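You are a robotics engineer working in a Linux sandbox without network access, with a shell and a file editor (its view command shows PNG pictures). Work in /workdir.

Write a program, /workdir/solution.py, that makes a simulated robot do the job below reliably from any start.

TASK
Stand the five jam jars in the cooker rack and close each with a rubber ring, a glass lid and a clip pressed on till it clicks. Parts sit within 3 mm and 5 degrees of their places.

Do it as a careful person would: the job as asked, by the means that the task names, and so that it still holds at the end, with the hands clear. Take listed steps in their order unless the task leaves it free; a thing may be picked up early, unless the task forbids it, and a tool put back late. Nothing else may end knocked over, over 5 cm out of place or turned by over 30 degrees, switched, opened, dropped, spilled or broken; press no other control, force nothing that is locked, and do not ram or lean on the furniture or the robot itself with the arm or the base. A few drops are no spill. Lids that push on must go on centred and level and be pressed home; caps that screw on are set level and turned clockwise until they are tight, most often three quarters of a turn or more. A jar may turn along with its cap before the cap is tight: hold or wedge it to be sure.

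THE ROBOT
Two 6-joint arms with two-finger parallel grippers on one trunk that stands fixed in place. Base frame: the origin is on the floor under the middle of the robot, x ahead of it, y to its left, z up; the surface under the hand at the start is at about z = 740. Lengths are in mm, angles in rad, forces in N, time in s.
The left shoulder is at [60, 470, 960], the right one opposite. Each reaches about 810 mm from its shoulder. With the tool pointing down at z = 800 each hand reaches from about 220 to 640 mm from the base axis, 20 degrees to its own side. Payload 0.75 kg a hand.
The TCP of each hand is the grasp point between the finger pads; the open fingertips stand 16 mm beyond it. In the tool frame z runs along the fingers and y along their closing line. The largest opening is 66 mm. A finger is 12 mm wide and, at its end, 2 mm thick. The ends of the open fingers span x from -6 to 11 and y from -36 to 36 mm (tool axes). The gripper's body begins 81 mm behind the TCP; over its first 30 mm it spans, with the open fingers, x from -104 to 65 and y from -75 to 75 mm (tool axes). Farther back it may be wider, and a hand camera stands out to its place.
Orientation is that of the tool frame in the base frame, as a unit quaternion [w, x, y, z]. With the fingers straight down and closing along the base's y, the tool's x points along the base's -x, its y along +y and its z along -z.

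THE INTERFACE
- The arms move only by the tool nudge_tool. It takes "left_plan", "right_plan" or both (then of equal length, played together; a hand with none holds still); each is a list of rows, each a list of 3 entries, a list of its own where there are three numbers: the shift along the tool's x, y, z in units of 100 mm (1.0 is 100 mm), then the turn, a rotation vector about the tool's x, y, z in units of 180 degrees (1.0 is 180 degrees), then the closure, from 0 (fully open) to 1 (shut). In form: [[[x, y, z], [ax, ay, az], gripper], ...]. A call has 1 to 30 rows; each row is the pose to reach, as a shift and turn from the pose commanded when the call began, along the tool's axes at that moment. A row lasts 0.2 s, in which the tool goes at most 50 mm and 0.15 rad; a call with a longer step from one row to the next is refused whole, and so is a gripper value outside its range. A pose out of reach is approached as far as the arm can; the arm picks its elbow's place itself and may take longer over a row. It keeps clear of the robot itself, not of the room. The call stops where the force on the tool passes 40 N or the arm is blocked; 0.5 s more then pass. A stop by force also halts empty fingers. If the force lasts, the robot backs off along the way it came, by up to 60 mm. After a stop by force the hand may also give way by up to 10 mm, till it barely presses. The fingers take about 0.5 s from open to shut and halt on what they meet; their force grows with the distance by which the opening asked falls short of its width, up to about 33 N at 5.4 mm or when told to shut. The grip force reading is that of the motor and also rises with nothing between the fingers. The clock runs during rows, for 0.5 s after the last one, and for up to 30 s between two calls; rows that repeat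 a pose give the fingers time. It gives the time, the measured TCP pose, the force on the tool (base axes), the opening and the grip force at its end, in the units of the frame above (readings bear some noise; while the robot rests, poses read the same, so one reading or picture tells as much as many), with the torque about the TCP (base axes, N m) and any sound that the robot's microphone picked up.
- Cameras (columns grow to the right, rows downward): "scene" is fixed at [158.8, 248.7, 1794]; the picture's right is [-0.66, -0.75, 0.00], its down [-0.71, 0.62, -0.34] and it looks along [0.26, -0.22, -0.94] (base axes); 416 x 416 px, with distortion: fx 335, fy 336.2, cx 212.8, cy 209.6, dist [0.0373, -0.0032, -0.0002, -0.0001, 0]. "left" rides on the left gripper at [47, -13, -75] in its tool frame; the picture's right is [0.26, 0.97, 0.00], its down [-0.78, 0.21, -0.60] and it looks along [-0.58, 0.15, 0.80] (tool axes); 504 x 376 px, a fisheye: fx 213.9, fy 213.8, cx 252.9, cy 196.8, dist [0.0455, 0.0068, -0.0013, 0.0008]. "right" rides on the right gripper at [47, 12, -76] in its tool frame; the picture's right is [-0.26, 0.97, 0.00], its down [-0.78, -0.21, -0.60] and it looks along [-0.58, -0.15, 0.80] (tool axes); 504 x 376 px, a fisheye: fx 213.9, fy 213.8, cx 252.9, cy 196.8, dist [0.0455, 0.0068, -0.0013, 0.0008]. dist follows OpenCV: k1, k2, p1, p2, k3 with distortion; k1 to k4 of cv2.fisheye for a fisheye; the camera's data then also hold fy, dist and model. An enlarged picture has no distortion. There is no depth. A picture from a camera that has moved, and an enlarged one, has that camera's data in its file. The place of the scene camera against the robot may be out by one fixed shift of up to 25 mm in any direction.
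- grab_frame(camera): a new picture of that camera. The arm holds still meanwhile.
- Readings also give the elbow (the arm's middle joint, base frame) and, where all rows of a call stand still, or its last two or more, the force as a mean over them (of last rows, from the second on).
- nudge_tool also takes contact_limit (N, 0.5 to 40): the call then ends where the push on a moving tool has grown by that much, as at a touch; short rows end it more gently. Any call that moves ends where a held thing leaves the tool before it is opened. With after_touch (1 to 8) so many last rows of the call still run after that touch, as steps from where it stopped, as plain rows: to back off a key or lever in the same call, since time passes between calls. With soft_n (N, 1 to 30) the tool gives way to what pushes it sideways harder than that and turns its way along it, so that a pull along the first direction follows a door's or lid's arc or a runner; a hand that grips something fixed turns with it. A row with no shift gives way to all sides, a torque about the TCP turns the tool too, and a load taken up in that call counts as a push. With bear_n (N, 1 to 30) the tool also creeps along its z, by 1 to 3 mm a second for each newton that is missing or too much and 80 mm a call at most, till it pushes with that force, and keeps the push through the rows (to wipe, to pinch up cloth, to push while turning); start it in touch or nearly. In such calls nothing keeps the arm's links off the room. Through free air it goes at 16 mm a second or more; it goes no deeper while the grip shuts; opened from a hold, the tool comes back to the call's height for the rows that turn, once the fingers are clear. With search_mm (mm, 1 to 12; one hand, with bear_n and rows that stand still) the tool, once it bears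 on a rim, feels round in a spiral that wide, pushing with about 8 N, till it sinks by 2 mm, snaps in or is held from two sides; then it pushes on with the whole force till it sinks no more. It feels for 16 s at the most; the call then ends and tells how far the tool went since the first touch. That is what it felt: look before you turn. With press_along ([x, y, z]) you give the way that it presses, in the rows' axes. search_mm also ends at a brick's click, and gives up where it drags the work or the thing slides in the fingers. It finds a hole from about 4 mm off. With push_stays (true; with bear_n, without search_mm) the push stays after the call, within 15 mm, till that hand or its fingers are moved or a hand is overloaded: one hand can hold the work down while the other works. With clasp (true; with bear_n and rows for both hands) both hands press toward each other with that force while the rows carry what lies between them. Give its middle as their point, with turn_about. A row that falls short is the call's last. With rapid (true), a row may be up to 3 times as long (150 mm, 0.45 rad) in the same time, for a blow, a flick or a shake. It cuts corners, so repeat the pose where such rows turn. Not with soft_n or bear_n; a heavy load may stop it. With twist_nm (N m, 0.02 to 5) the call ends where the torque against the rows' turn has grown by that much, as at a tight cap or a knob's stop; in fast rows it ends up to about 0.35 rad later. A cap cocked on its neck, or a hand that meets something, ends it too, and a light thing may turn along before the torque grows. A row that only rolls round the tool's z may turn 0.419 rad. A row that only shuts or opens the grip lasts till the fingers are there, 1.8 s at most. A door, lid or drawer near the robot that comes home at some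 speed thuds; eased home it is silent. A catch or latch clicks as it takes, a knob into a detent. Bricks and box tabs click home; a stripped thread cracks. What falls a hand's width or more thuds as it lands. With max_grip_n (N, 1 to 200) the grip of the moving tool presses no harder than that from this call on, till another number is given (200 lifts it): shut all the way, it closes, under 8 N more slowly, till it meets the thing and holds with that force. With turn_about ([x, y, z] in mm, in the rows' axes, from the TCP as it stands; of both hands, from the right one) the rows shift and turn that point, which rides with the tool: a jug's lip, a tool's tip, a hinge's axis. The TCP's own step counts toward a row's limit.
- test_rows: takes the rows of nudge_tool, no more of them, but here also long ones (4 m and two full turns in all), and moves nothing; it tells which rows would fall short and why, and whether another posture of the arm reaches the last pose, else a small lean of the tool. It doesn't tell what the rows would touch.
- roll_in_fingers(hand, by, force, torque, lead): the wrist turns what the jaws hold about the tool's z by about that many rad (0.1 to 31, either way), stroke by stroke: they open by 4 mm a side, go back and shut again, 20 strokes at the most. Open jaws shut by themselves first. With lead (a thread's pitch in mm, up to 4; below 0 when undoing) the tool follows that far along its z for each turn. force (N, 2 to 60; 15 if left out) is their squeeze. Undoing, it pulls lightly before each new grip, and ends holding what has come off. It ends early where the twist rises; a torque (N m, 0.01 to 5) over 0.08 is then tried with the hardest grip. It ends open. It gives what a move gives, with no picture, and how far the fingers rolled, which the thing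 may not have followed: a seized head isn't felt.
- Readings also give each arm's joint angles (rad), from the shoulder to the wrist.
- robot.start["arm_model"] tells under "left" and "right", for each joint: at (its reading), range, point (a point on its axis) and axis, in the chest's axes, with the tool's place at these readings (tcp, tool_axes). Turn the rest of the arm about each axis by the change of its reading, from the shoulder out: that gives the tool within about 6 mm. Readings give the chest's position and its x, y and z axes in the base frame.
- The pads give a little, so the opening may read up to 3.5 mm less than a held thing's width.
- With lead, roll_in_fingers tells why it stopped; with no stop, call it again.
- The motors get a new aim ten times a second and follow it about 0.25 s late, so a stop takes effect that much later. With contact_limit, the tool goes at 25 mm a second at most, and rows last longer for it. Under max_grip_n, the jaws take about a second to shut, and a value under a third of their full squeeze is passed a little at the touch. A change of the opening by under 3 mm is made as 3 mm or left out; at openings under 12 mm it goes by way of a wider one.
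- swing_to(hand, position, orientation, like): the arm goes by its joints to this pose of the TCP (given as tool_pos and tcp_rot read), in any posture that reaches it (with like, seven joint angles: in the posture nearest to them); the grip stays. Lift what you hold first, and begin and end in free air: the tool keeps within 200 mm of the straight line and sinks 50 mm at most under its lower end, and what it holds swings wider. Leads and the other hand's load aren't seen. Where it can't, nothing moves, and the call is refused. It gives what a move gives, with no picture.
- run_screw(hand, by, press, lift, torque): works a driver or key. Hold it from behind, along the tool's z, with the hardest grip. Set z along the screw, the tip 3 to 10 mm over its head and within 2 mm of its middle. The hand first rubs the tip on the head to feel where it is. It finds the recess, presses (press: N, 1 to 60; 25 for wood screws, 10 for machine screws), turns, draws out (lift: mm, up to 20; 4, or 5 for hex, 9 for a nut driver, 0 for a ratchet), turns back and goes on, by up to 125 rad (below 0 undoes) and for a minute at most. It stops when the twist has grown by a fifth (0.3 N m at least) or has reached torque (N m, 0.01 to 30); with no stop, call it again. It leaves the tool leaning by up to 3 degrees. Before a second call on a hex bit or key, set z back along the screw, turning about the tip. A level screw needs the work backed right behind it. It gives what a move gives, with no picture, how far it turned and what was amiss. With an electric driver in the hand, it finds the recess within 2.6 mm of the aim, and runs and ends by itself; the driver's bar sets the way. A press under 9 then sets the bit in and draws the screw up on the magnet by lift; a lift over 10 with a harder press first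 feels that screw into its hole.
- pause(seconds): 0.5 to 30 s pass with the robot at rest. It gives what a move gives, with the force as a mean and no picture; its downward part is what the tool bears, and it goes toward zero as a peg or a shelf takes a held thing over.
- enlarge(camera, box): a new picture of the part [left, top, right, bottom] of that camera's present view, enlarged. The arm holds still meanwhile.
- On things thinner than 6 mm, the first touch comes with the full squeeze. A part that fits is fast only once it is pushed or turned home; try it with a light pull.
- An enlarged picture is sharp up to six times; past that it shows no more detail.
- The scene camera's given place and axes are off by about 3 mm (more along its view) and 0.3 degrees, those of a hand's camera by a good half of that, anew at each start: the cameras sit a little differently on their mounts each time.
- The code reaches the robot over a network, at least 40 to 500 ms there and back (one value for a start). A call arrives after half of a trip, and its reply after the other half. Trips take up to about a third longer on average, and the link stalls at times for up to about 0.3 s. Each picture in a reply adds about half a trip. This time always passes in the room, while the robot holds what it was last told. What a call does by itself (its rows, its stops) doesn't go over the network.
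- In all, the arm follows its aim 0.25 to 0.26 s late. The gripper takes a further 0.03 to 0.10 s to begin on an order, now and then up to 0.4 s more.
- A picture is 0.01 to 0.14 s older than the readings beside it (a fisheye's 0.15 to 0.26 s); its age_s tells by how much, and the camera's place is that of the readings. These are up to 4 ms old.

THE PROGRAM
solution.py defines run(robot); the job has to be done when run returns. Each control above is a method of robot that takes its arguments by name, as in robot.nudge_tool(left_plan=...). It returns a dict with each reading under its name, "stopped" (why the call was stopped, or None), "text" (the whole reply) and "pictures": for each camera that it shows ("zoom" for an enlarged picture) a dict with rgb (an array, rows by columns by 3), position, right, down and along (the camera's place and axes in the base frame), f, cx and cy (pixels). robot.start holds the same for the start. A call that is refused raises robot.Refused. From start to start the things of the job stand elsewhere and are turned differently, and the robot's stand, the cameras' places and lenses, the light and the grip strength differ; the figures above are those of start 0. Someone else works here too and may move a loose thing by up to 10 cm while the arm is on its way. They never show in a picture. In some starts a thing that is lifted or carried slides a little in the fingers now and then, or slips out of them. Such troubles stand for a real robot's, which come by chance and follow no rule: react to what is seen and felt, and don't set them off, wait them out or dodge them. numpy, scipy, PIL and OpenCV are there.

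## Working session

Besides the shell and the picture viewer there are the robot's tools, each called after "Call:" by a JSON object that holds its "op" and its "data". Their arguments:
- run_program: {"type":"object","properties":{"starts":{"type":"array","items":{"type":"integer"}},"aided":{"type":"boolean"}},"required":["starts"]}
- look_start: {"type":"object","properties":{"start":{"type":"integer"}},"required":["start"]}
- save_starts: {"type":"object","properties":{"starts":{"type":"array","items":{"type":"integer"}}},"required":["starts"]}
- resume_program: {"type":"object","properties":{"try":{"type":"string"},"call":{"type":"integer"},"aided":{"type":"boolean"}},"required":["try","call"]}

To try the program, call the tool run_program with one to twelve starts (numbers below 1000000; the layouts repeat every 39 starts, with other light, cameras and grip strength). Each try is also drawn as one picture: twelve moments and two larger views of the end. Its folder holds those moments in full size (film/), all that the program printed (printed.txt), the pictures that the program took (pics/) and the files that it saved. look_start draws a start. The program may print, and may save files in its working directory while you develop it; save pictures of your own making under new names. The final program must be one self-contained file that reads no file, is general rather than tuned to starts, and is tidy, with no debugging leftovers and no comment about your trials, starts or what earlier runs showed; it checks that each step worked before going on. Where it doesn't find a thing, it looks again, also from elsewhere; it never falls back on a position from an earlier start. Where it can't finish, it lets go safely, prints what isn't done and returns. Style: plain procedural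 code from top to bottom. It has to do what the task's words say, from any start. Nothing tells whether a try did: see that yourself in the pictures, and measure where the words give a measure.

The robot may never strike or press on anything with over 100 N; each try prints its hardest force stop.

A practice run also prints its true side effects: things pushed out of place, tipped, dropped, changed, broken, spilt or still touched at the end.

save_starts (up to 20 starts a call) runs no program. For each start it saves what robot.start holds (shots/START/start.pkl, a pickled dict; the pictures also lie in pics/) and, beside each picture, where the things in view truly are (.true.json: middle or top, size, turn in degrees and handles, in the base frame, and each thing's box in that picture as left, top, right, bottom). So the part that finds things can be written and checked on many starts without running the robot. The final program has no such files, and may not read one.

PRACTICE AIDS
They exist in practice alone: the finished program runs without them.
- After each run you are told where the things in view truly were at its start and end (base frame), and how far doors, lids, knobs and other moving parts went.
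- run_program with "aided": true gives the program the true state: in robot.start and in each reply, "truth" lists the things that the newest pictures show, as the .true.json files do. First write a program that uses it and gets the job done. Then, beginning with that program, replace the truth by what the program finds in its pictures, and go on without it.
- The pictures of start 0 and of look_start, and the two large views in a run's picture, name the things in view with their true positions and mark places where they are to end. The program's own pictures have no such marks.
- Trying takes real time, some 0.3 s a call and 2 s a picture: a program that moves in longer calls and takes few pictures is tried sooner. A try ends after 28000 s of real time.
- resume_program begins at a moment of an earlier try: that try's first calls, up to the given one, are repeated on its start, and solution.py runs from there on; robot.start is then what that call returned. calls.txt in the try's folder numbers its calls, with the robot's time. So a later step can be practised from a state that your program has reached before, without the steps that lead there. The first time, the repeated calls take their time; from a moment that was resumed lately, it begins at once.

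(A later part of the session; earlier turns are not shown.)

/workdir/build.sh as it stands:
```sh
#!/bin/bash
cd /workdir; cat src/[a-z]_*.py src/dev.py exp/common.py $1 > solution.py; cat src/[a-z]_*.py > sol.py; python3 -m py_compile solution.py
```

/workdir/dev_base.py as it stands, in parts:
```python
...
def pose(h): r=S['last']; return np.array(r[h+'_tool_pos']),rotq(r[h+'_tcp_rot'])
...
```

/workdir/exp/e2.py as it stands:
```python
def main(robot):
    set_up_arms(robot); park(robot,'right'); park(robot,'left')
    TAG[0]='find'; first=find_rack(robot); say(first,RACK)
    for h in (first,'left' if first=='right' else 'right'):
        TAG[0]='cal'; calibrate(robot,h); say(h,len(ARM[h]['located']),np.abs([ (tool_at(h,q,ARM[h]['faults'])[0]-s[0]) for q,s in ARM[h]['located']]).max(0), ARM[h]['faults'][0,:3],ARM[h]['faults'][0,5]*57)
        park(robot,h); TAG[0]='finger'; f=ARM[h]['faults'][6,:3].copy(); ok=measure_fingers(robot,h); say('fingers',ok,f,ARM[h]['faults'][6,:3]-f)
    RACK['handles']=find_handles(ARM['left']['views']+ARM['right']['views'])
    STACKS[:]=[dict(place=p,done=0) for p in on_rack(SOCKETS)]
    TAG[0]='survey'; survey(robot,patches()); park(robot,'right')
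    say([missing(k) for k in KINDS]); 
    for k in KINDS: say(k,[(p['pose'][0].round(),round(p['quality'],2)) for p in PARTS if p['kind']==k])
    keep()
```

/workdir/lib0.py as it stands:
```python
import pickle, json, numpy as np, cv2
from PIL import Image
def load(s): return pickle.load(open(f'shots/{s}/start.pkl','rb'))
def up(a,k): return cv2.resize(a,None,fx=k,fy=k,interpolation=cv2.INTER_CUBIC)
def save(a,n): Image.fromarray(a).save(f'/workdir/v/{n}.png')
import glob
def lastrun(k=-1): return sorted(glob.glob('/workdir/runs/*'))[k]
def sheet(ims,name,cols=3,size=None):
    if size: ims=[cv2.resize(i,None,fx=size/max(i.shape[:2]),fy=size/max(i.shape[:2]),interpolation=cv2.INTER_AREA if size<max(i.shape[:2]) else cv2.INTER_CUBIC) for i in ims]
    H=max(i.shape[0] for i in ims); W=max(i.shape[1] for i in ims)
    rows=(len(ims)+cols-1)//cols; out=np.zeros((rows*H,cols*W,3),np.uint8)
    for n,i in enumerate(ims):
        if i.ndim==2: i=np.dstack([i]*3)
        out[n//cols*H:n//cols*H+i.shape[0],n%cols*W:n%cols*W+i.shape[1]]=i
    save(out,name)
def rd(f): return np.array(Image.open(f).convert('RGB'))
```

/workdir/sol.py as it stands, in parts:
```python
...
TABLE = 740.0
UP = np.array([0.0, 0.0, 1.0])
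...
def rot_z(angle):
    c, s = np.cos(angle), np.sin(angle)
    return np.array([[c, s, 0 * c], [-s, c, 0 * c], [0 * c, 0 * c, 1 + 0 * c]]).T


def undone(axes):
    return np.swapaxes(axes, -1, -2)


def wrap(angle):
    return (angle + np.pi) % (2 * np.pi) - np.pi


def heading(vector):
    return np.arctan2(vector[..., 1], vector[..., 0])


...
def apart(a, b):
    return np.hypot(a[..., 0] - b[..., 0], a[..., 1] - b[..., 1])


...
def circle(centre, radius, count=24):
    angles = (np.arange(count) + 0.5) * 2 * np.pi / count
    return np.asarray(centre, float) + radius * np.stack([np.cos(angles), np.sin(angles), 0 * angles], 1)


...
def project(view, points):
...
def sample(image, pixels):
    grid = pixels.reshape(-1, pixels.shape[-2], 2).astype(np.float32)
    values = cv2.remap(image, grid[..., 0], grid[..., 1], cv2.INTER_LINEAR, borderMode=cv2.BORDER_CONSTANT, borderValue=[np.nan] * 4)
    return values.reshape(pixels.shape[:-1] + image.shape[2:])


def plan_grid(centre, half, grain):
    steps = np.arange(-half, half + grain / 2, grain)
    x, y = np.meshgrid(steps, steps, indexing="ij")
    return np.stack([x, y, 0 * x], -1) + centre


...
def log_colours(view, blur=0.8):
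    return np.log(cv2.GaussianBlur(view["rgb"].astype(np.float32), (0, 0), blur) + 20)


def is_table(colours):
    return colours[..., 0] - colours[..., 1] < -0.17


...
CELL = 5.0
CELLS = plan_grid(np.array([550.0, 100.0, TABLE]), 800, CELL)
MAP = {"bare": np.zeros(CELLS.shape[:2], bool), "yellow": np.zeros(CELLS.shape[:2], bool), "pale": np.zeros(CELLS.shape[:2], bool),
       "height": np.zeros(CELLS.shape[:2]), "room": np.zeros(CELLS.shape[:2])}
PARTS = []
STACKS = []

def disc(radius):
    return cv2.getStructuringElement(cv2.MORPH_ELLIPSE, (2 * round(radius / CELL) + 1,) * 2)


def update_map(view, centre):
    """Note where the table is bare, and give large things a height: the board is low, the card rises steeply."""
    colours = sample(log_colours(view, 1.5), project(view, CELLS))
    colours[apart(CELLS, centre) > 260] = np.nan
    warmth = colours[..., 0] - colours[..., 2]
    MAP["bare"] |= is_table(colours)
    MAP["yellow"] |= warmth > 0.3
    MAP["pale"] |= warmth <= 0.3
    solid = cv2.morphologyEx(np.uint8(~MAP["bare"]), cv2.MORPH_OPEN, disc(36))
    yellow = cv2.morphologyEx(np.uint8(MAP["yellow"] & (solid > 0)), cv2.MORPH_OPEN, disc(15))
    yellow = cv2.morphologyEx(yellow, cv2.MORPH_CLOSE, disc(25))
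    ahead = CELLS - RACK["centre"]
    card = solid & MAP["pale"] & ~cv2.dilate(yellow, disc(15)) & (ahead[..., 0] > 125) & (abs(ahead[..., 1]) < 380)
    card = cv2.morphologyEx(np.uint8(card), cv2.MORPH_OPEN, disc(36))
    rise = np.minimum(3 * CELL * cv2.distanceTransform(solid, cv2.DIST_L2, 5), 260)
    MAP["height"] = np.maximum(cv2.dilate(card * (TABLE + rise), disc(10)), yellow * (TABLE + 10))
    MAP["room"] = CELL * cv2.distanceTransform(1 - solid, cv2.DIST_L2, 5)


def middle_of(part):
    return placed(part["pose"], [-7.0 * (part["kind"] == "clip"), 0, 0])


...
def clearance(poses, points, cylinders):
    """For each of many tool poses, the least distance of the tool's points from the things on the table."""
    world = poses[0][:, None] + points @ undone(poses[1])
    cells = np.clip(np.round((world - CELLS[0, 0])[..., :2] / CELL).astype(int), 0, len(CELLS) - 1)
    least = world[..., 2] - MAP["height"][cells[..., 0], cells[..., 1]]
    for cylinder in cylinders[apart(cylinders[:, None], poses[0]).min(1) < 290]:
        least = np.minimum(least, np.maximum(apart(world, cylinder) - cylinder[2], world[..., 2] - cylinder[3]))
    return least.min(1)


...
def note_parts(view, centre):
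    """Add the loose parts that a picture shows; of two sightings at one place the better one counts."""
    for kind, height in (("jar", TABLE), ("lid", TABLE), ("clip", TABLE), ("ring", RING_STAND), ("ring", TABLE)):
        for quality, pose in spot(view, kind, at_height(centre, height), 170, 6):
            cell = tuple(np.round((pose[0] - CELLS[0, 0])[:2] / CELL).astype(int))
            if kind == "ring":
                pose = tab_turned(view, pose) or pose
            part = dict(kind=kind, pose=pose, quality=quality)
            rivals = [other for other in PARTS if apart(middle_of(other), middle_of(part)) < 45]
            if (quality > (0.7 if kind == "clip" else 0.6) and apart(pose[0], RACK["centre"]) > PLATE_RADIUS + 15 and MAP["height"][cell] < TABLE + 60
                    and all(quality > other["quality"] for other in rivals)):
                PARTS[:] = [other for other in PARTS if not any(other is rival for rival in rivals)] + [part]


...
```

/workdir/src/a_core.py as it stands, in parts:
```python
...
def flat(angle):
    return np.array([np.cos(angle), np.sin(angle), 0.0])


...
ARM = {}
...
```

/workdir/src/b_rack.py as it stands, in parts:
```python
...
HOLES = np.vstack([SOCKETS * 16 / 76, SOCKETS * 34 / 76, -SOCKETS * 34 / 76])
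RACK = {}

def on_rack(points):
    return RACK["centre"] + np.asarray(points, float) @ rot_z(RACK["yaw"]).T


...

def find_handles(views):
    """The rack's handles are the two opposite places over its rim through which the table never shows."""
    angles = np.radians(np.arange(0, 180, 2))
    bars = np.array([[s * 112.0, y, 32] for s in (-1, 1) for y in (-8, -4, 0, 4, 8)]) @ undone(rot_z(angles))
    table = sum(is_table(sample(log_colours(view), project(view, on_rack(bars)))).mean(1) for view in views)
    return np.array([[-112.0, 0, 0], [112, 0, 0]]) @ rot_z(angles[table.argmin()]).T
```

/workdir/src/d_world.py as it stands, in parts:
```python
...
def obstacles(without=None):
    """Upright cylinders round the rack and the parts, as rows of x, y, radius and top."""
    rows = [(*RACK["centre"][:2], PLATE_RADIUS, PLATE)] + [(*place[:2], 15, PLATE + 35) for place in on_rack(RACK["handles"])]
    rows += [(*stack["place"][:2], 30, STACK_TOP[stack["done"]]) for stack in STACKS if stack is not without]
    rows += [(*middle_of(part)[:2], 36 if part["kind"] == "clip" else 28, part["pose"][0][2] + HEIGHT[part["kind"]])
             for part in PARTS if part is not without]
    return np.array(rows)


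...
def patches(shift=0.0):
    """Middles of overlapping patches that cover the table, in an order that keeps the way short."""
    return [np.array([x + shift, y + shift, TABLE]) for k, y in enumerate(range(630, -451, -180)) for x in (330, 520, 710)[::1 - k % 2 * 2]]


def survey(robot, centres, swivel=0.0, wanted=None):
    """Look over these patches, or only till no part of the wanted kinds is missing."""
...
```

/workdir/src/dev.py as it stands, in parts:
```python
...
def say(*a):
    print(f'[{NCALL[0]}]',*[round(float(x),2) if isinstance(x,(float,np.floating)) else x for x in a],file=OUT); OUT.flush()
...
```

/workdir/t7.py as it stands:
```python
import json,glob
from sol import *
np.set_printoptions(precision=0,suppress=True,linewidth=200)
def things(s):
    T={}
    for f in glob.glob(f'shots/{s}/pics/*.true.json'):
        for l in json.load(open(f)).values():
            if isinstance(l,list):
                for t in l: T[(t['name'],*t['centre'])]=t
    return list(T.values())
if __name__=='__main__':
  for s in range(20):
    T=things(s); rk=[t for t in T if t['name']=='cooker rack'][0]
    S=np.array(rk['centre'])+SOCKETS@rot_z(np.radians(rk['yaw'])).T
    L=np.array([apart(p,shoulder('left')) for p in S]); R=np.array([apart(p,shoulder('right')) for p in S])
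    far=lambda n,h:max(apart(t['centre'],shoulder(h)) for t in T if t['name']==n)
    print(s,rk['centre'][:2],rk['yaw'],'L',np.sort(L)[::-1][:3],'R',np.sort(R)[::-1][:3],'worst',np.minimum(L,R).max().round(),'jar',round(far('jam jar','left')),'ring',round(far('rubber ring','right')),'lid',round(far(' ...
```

View /workdir/v/a.png

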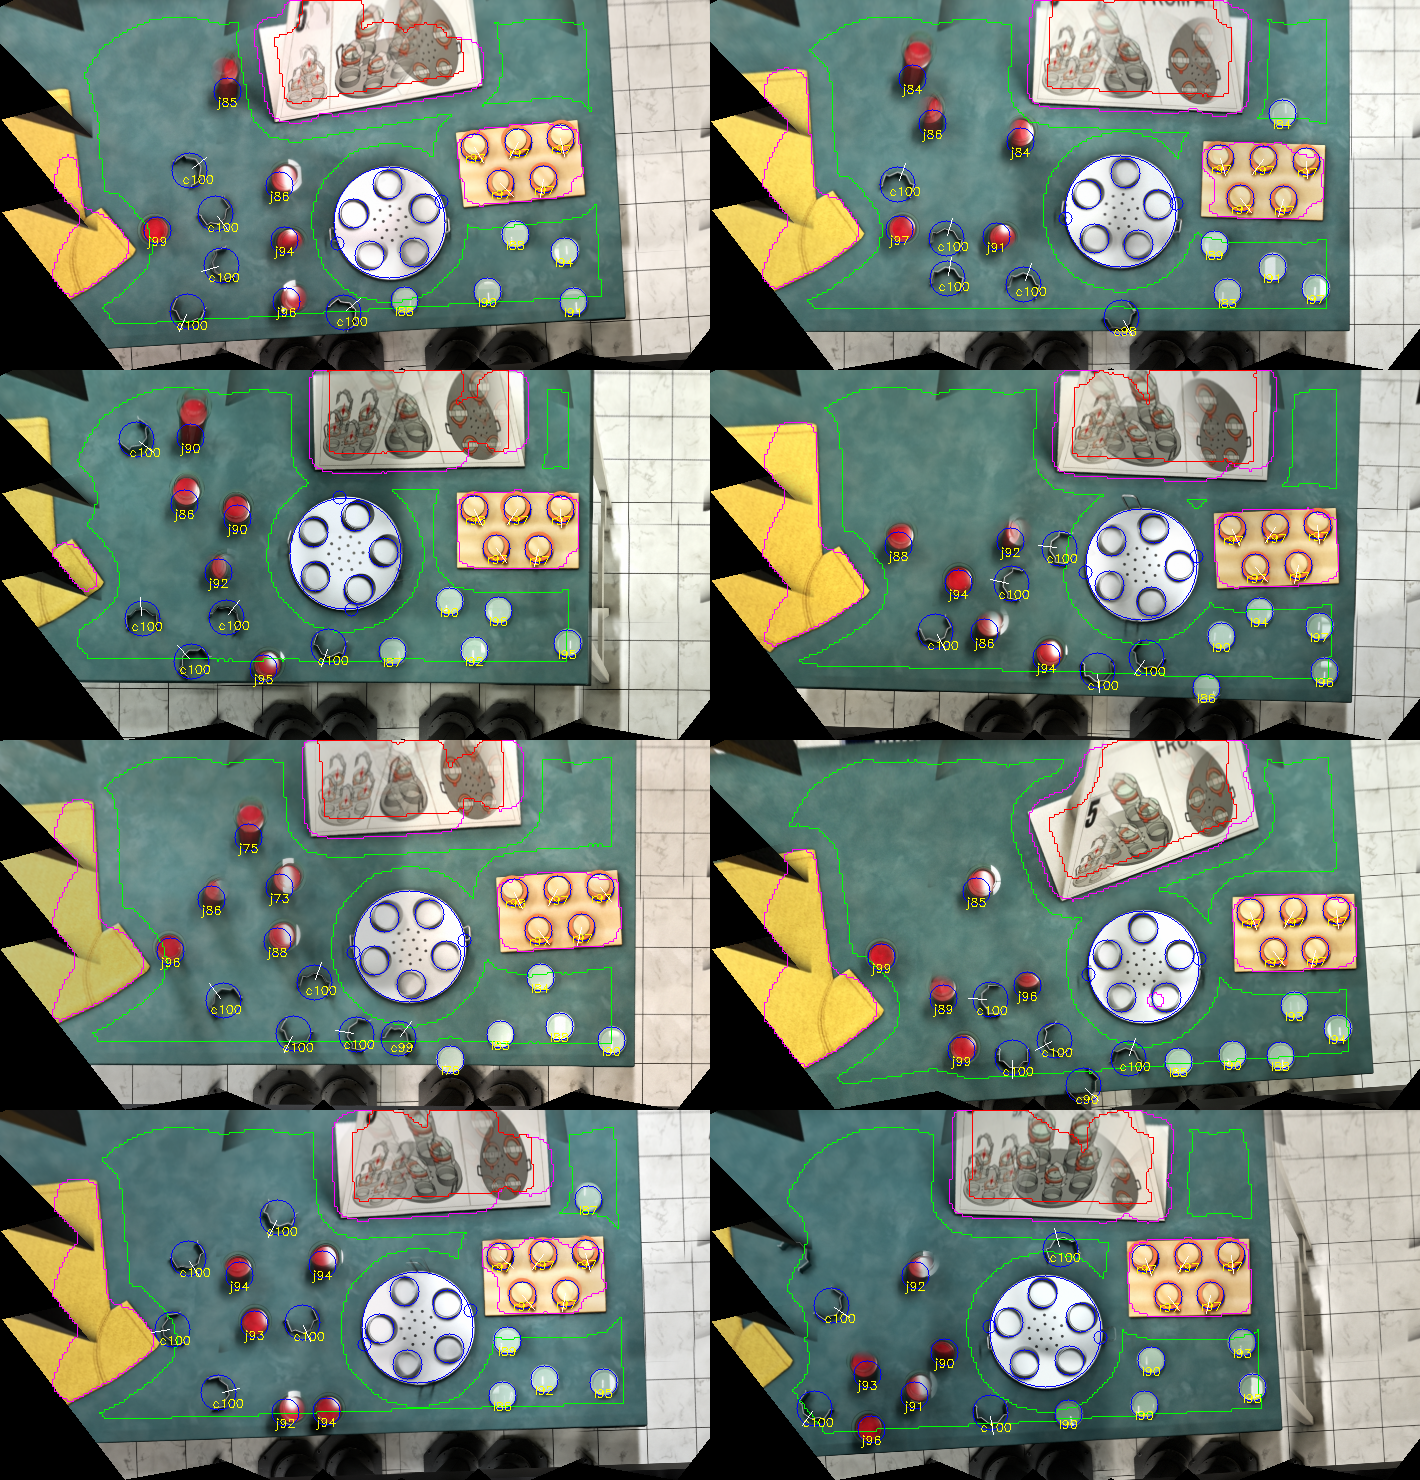

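```bash
cd /workdir && python3 - <<'E'
def cut(s,a,b,new):
    i=s.index(a); j=s.index(b,i); return s[:i]+new+s[j:]
s=open('src/d_world.py').read()
s=cut(s,'MAP = {','PARTS = []','''MAP = {"bare": np.zeros(CELLS.shape[:2], bool), "height": np.zeros(CELLS.shape[:2]), "room": np.zeros(CELLS.shape[:2])}
''')
s=cut(s,'def disc(','def middle_of','''def cell_of(points):
    return tuple(np.moveaxis(np.clip(np.round((points - CELLS[0, 0])[..., :2] / CELL).astype(int), 0, len(CELLS) - 1), -1, 0))


def map_large_things():
    """Give a height to what hides much of the table: the rings' board is low, the card behind the rack rises steeply."""
    solid = cv2.morphologyEx(np.uint8(~MAP["bare"]), cv2.MORPH_OPEN, cv2.getStructuringElement(cv2.MORPH_ELLIPSE, (15, 15)))
    labels, board = cv2.connectedComponents(solid)[1], np.zeros(solid.shape, bool)
    for place in (part["pose"][0] for part in PARTS if part["pose"][0][2] > TABLE + 10):
        board |= (solid > 0) & (labels == labels[cell_of(place)]) & (apart(CELLS, place) < 120)
    ahead = CELLS - RACK["centre"]
    card = (solid > 0) & ~board & (ahead[..., 0] > 125) & (abs(ahead[..., 1]) < 380)
    rise = np.minimum(3 * CELL * cv2.distanceTransform(solid, cv2.DIST_L2, 5), 260)
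    MAP["height"] = np.maximum(cv2.dilate(card * (TABLE + rise), np.ones((5, 5))), board * (TABLE + 10))
    MAP["room"] = CELL * cv2.distanceTransform(1 - solid, cv2.DIST_L2, 5)


''')
s=s.replace('''    cells = np.clip(np.round((world - CELLS[0, 0])[..., :2] / CELL).astype(int), 0, len(CELLS) - 1)
    least = world[..., 2] - MAP["height"][cells[..., 0], cells[..., 1]]
''','''    least = world[..., 2] - MAP["height"][cell_of(world)]
''')
s=s.replace('''            cell = tuple(np.round((pose[0] - CELLS[0, 0])[:2] / CELL).astype(int))
''','').replace(''' and MAP["height"][cell] < TABLE + 60''','')
s=s.replace('''            update_map(view, centre)
''','''            MAP["bare"] |= is_table(sample(log_colours(view, 1.5), project(view, CELLS))) & (apart(CELLS, centre) < 260)
''')
open('src/d_world.py','w').write(s)
s=open('src/b_rack.py').read()
s=cut(s+'#END','def find_handles(','#END','''def find_handles(views):
    """The two opposite places on the rack's rim where upright posts stand out from what is on both sides of them."""
    angles = np.radians(np.arange(0, 180, 1))
    posts = np.array([[x, y, z] for x in (-110.0, 110.0) for y in (-12, 12) for z in (12, 18, 24, 29)]) @ undone(rot_z(angles))
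    score = 0
    for view in views:
        ray = on_rack(posts) - view["place"]
        side = 4.5 * np.cross(ray, UP) / apart(ray, 0 * UP)[..., None]
        left, post, right = (sample(log_colours(view), project(view, on_rack(posts) + k * side)) for k in (-1, 0, 1))
        standing_out = np.linalg.norm(post - left, axis=2) + np.linalg.norm(post - right, axis=2) - 2 * np.linalg.norm(left - right, axis=2)
        score += np.clip(np.nan_to_num(standing_out), 0, 0.4).mean(1)
    return np.array([[-110.0, 0, 0], [110, 0, 0]]) @ rot_z(angles[score.argmax()]).T, score
''')[:-4]
open('src/b_rack.py','w').write(s)
E
./build.sh exp/e2.py; cat > t13.py <<'E'
import pickle,sys
from sol import *
from lib0 import *
from t7 import things
ims=[]
for s in (6,0,3,1,16,17,19,9):
    A=pickle.load(open(f'runs/011_start{s}/views.pkl','rb')); V=[v for v in A if v['tag']=='cal']; RACK.update(V[0]['rack'])
    V=[w for w in map(locate_afresh,V) if w is not None]; H,sc=find_handles(V); k=sc.argmax(); far=abs(wrap(2*np.radians(np.arange(180)-k)))>.6
    rk=[t for t in things(s) if t['name']=='cooker rack'][0]
    print(s,len(V),np.degrees(heading(on_rack(H)[1]-RACK['centre']))%180,rk['yaw']%180,sc.max(),sc[far].max(),np.round(sc[(k+np.arange(-14,15,2))%180],1))
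    w=V[3]; im=w['rgb'].copy(); a=heading(H[1])
    for p in project(w,on_rack(np.array([[x, y, z] for x in (-110.0, 110.0) for y in (-12, 12) for z in (0,12, 18, 24, 29)])@rot_z(a).T)): cv2.circle(im,tuple(np.int32(p.round())),1,(255,0,0),-1)
    ims.append(im)
sheet(ims,'a',4)
E
OMP_NUM_THREADS=1 timeout 550 python3 t13.py
```

```text
6 20 85.0 91.0 1.0344758 0.9994401 [0. 0. 0. 0. 0. 0. 0. 1. 1. 0. 0. 0. 0. 1. 1.]
0 20 90.99999999999999 82.0 1.0764916 0.79526436 [0. 1. 0. 0. 0. 0. 1. 1. 1. 0. 0. 0. 0. 0. 0.]
3 18 82.99999999999997 74.0 1.243619 0.6795533 [1. 0. 0. 0. 0. 0. 1. 1. 1. 0. 0. 0. 0. 1. 0.]
1 19 6.999999999999995 0.0 1.6879929 0.57123446 [1. 1. 1. 1. 1. 1. 1. 2. 1. 1. 1. 1. 1. 1. 1.]
16 20 87.99999999999999 94.0 1.6366163 0.877671 [0. 1. 1. 0. 0. 0. 1. 2. 1. 1. 1. 1. 1. 2. 1.]
17 19 80.99999999999999 86.0 1.1549163 1.0788003 [0. 1. 0. 0. 0. 0. 1. 1. 0. 0. 1. 0. 1. 1. 0.]
19 20 173.0 0.0 1.9398893 0.6697313 [1. 1. 1. 1. 1. 1. 1. 2. 2. 1. 1. 1. 1. 1. 1.]
9 18 103.0 91.0 1.132084 0.7186953 [0. 1. 0. 0. 0. 0. 0. 1. 0. 0. 0. 0. 0. 0. 0.]
```

View /workdir/v/a.png

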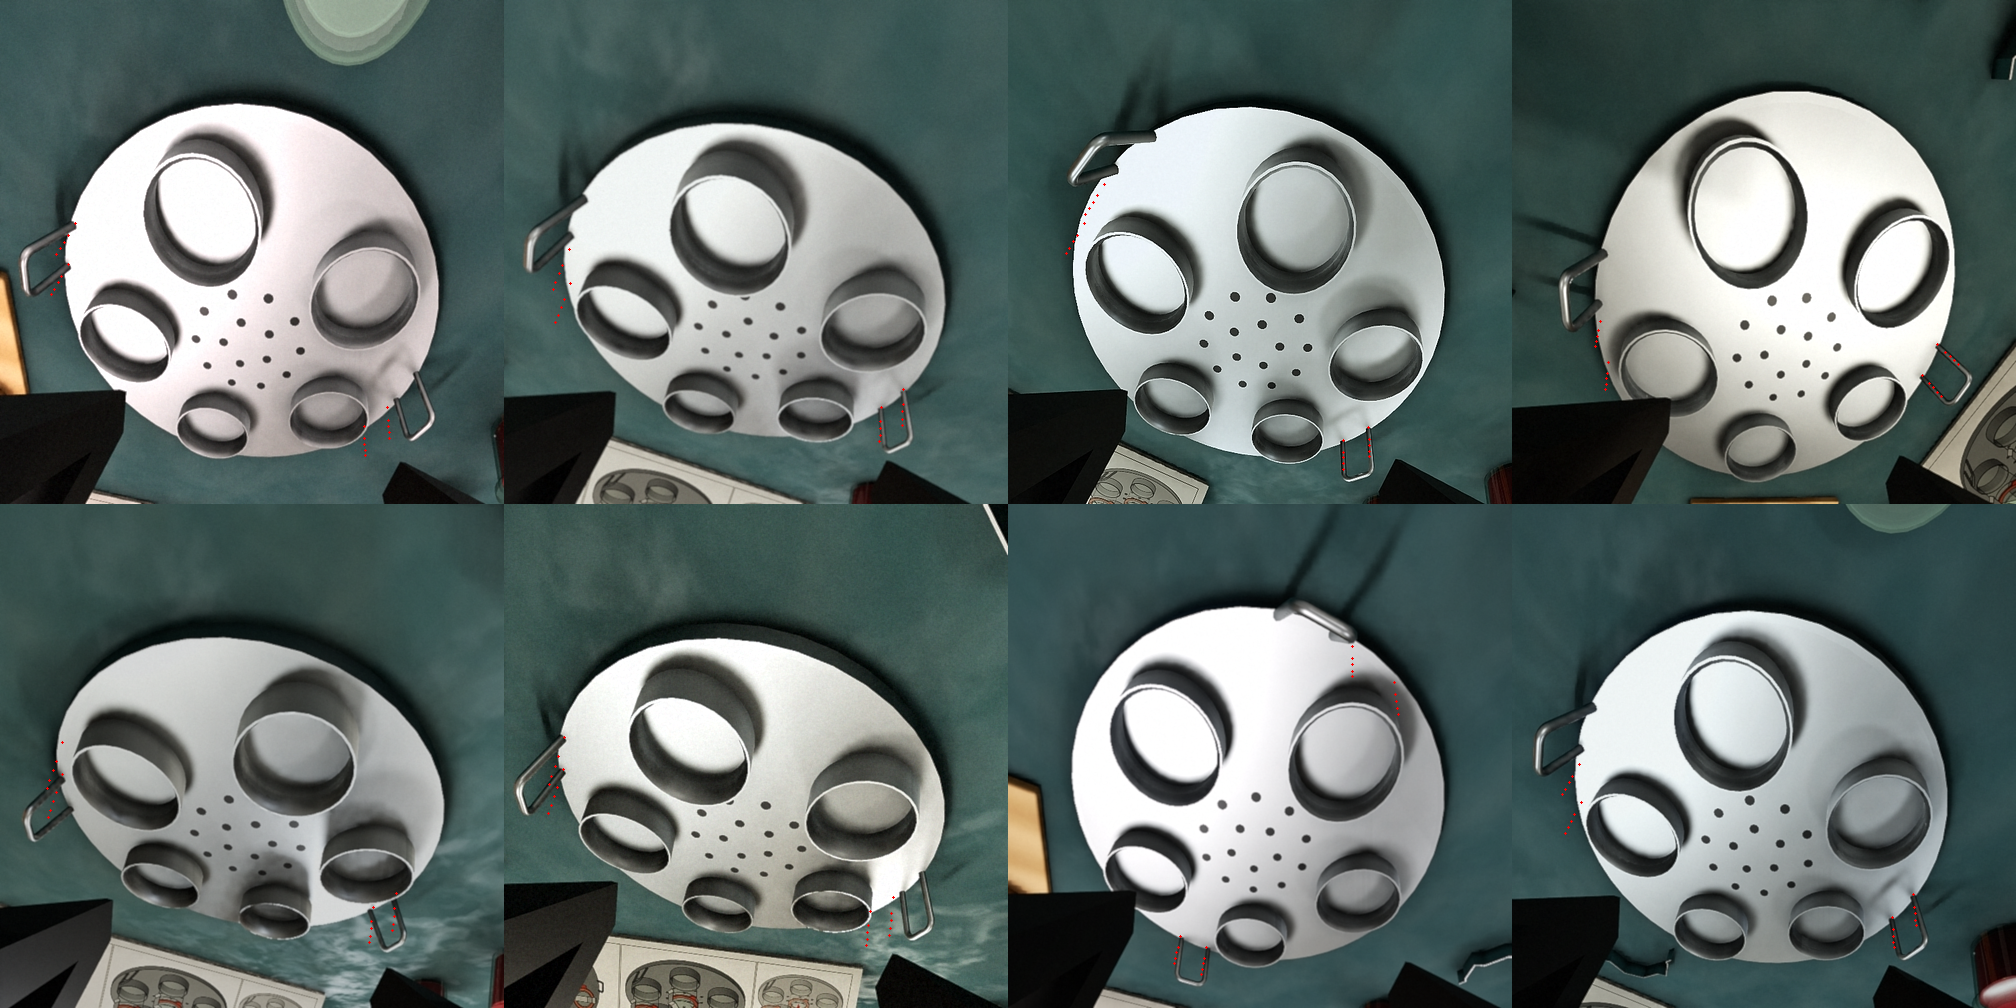

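```bash
cd /workdir && cat > t13.py <<'E'
import pickle,sys
from sol import *
from lib0 import *
rows=[]
for s in (6,3,1,19):
    A=pickle.load(open(f'runs/011_start{s}/views.pkl','rb')); V=[v for v in A if v['tag']=='cal']; RACK.update(V[0]['rack'])
    V=[w for w in map(locate_afresh,V) if w is not None]; ims=[]
    for z in (6,18,30,36):
        G=plan_grid(np.array([0,0,z]),135,.8); P=on_rack(G); score=0
        for view in V:
            ray = P - view["place"]; side = 4.5 * np.cross(ray, UP) / apart(ray, 0 * UP)[..., None]
            if z>33: side=4.5*UP
            left, post, right = (sample(log_colours(view), project(view, P + k * side)) for k in (-1, 0, 1))
            so = np.linalg.norm(post - left, axis=2) + np.linalg.norm(post - right, axis=2) - 2 * np.linalg.norm(left - right, axis=2)
            score += np.clip(np.nan_to_num(so), 0, 0.4)
        ims.append(np.uint8(np.clip(score*50,0,255)))
        sc=cv2.GaussianBlur(score,(0,0),1.2)*(apart(G,0*UP)>107); pk=np.argwhere((sc==cv2.dilate(sc,np.ones((15,15))))); pk=pk[np.argsort(-sc[tuple(pk.T)])[:4]]
        print(s,z,sorted((round(np.degrees(heading(G[tuple(k)]))),round(apart(G[tuple(k)],0*UP)),round(float(sc[tuple(k)]),1)) for k in pk))
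    rows+=ims
sheet(rows,'a',4)
E
OMP_NUM_THREADS=1 timeout 550 python3 t13.py
```

```text
6 6 [(-180, 117, 3.7), (-167, 117, 3.6), (-13, 119, 3.9), (0, 118, 3.1)]
6 18 [(-179, 116, 4.6), (-168, 119, 4.7), (-12, 121, 3.5), (-1, 116, 4.9)]
6 30 [(-179, 123, 3.9), (-169, 123, 5.6), (-11, 123, 5.1), (-2, 123, 3.5)]
6 36 [(-175, 119, 3.0), (-6, 120, 2.5), (39, 116, 1.4), (51, 141, 1.3)]
3 6 [(-179, 116, 5.2), (-167, 116, 4.3), (-130, 111, 3.6), (0, 116, 3.3)]
3 18 [(-179, 117, 5.1), (-168, 121, 4.9), (-11, 122, 3.8), (0, 120, 4.7)]
3 30 [(-179, 122, 3.6), (-169, 124, 5.6), (-10, 124, 5.0), (-2, 122, 3.6)]
3 36 [(-175, 117, 3.2), (-171, 119, 3.1), (-8, 120, 3.5), (100, 124, 2.5)]
1 6 [(-86, 117, 3.6), (-72, 117, 3.6), (109, 114, 6.3), (121, 115, 5.1)]
1 18 [(-78, 124, 3.6), (-73, 119, 3.6), (109, 118, 6.2), (120, 119, 5.8)]
1 30 [(-82, 123, 4.7), (-75, 122, 5.5), (109, 119, 4.4), (120, 121, 4.4)]
1 36 [(109, 133, 1.7), (116, 120, 2.4), (118, 107, 1.8), (136, 119, 1.7)]
19 6 [(-105, 117, 3.6), (58, 115, 6.3), (70, 114, 7.3), (167, 110, 3.6)]
19 18 [(-107, 120, 4.1), (-102, 125, 4.0), (60, 119, 6.4), (71, 117, 7.3)]
19 30 [(-107, 122, 4.7), (-98, 124, 5.1), (61, 122, 3.6), (71, 121, 4.5)]
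19 36 [(-104, 120, 1.8), (-100, 122, 1.8), (43, 168, 1.4), (65, 119, 6.0)]
```

View /workdir/v/a.png

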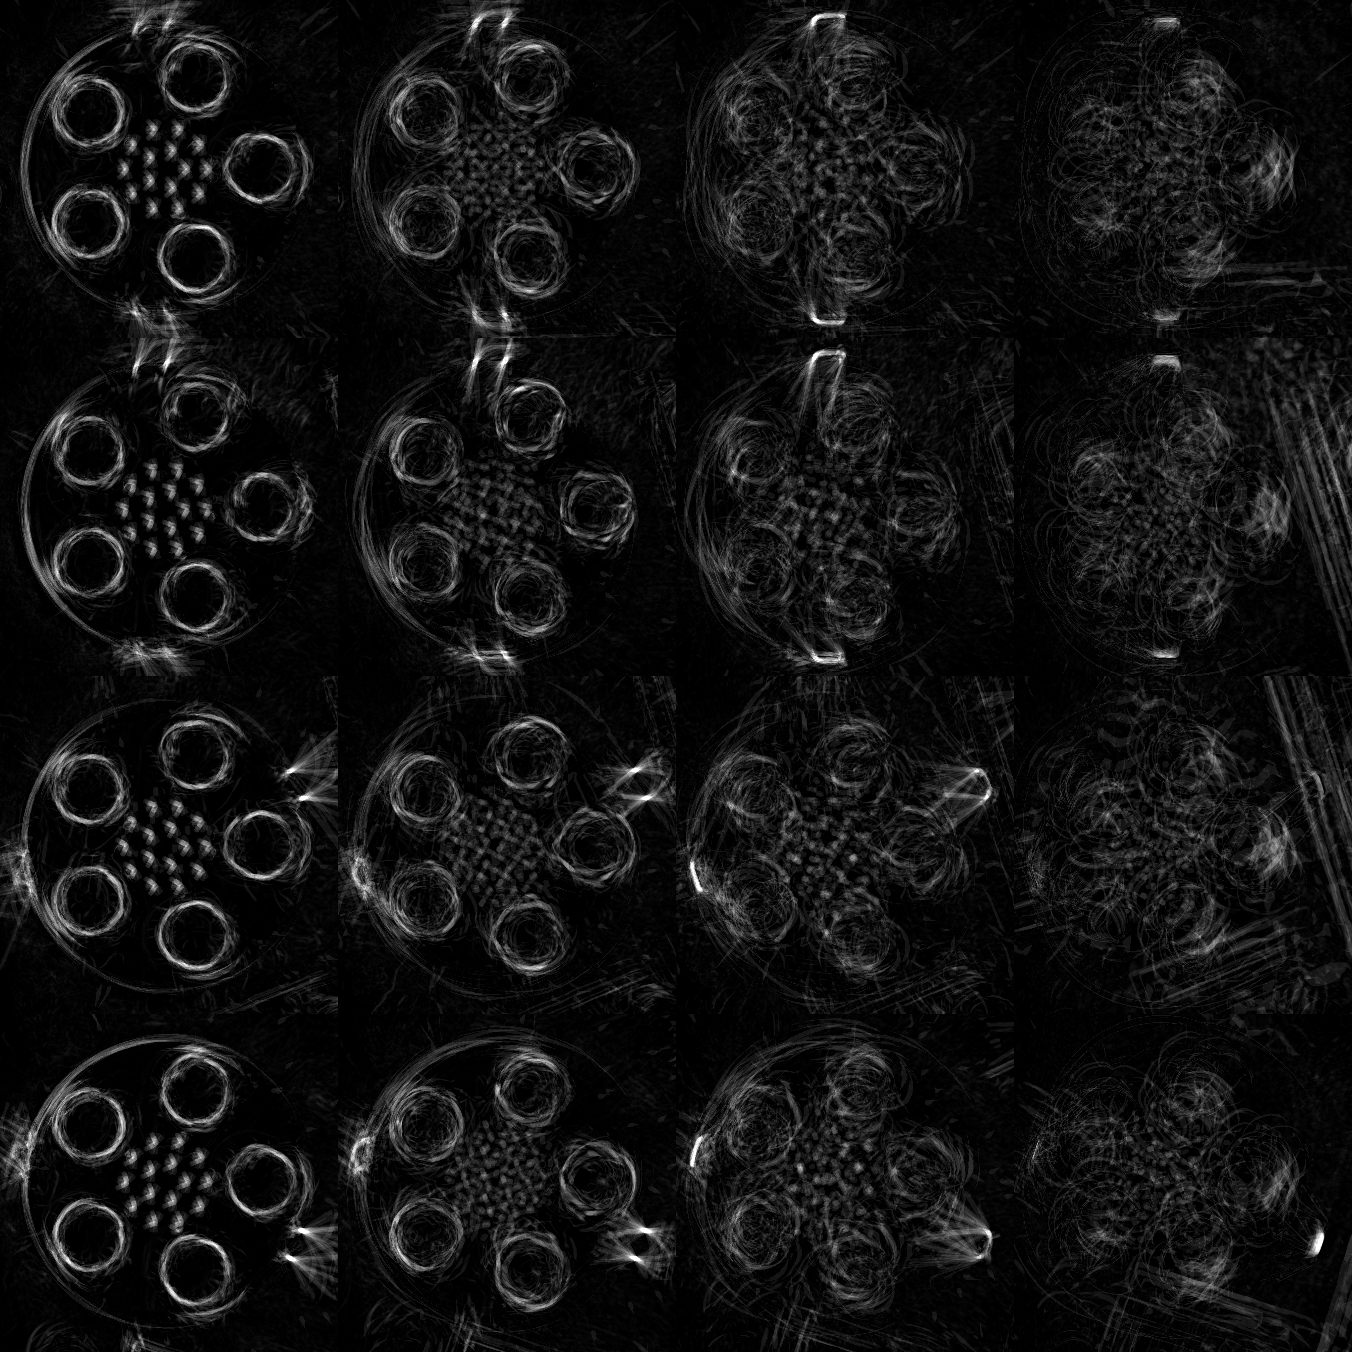

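```bash
cd /workdir && python3 - <<'E'
def cut(s,a,b,new):
    i=s.index(a); j=s.index(b,i); return s[:i]+new+s[j:]
s=open('src/b_rack.py').read()
s=cut(s+'#END','def find_handles(','#END','''def find_handles(views):
    """Turn the rack's frame by fifths till its handles' posts stand out from what is on both sides of them."""
    fifths = np.arange(5) * 2 * np.pi / 5
    posts = np.array([(114 + 0.3 * z) * flat(heading(handle) + side) + z * UP for handle in HANDLES for side in (-0.1, 0.1) for z in range(8, 28, 3)])
    posts, score = on_rack(posts @ undone(rot_z(fifths))), 0
    for view in views:
        side = 4.5 * np.cross(posts - view["place"], UP) / apart(posts, view["place"])[..., None]
        left, post, right = (sample(log_colours(view), project(view, posts + k * side)) for k in (-1, 0, 1))
        standing_out = np.linalg.norm(post - left, axis=2) + np.linalg.norm(post - right, axis=2) - 2 * np.linalg.norm(left - right, axis=2)
        score += np.clip(np.nan_to_num(standing_out), 0, 0.4).mean(1)
    RACK["yaw"] += fifths[score.argmax()]
    return score
''')[:-4]
s=s.replace('RACK = {}','HANDLES = np.array([119 * flat(np.radians(angle)) for angle in (-6.5, -173.5)])\nRACK = {}')
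open('src/b_rack.py','w').write(s)
s=open('src/d_world.py').read()
s=s.replace('on_rack(RACK["handles"])','on_rack(HANDLES)')
open('src/d_world.py','w').write(s)
s=open('exp/e2.py').read()
s=s.replace("RACK['handles']=find_handles(ARM['left']['views']+ARM['right']['views'])","say('handles',find_handles(ARM['left']['views']+ARM['right']['views']))").replace("survey(robot,patches());","survey(robot,patches()); map_large_things();")
open('exp/e2.py','w').write(s)
E
./build.sh exp/e2.py
```

```text
(no output)
```

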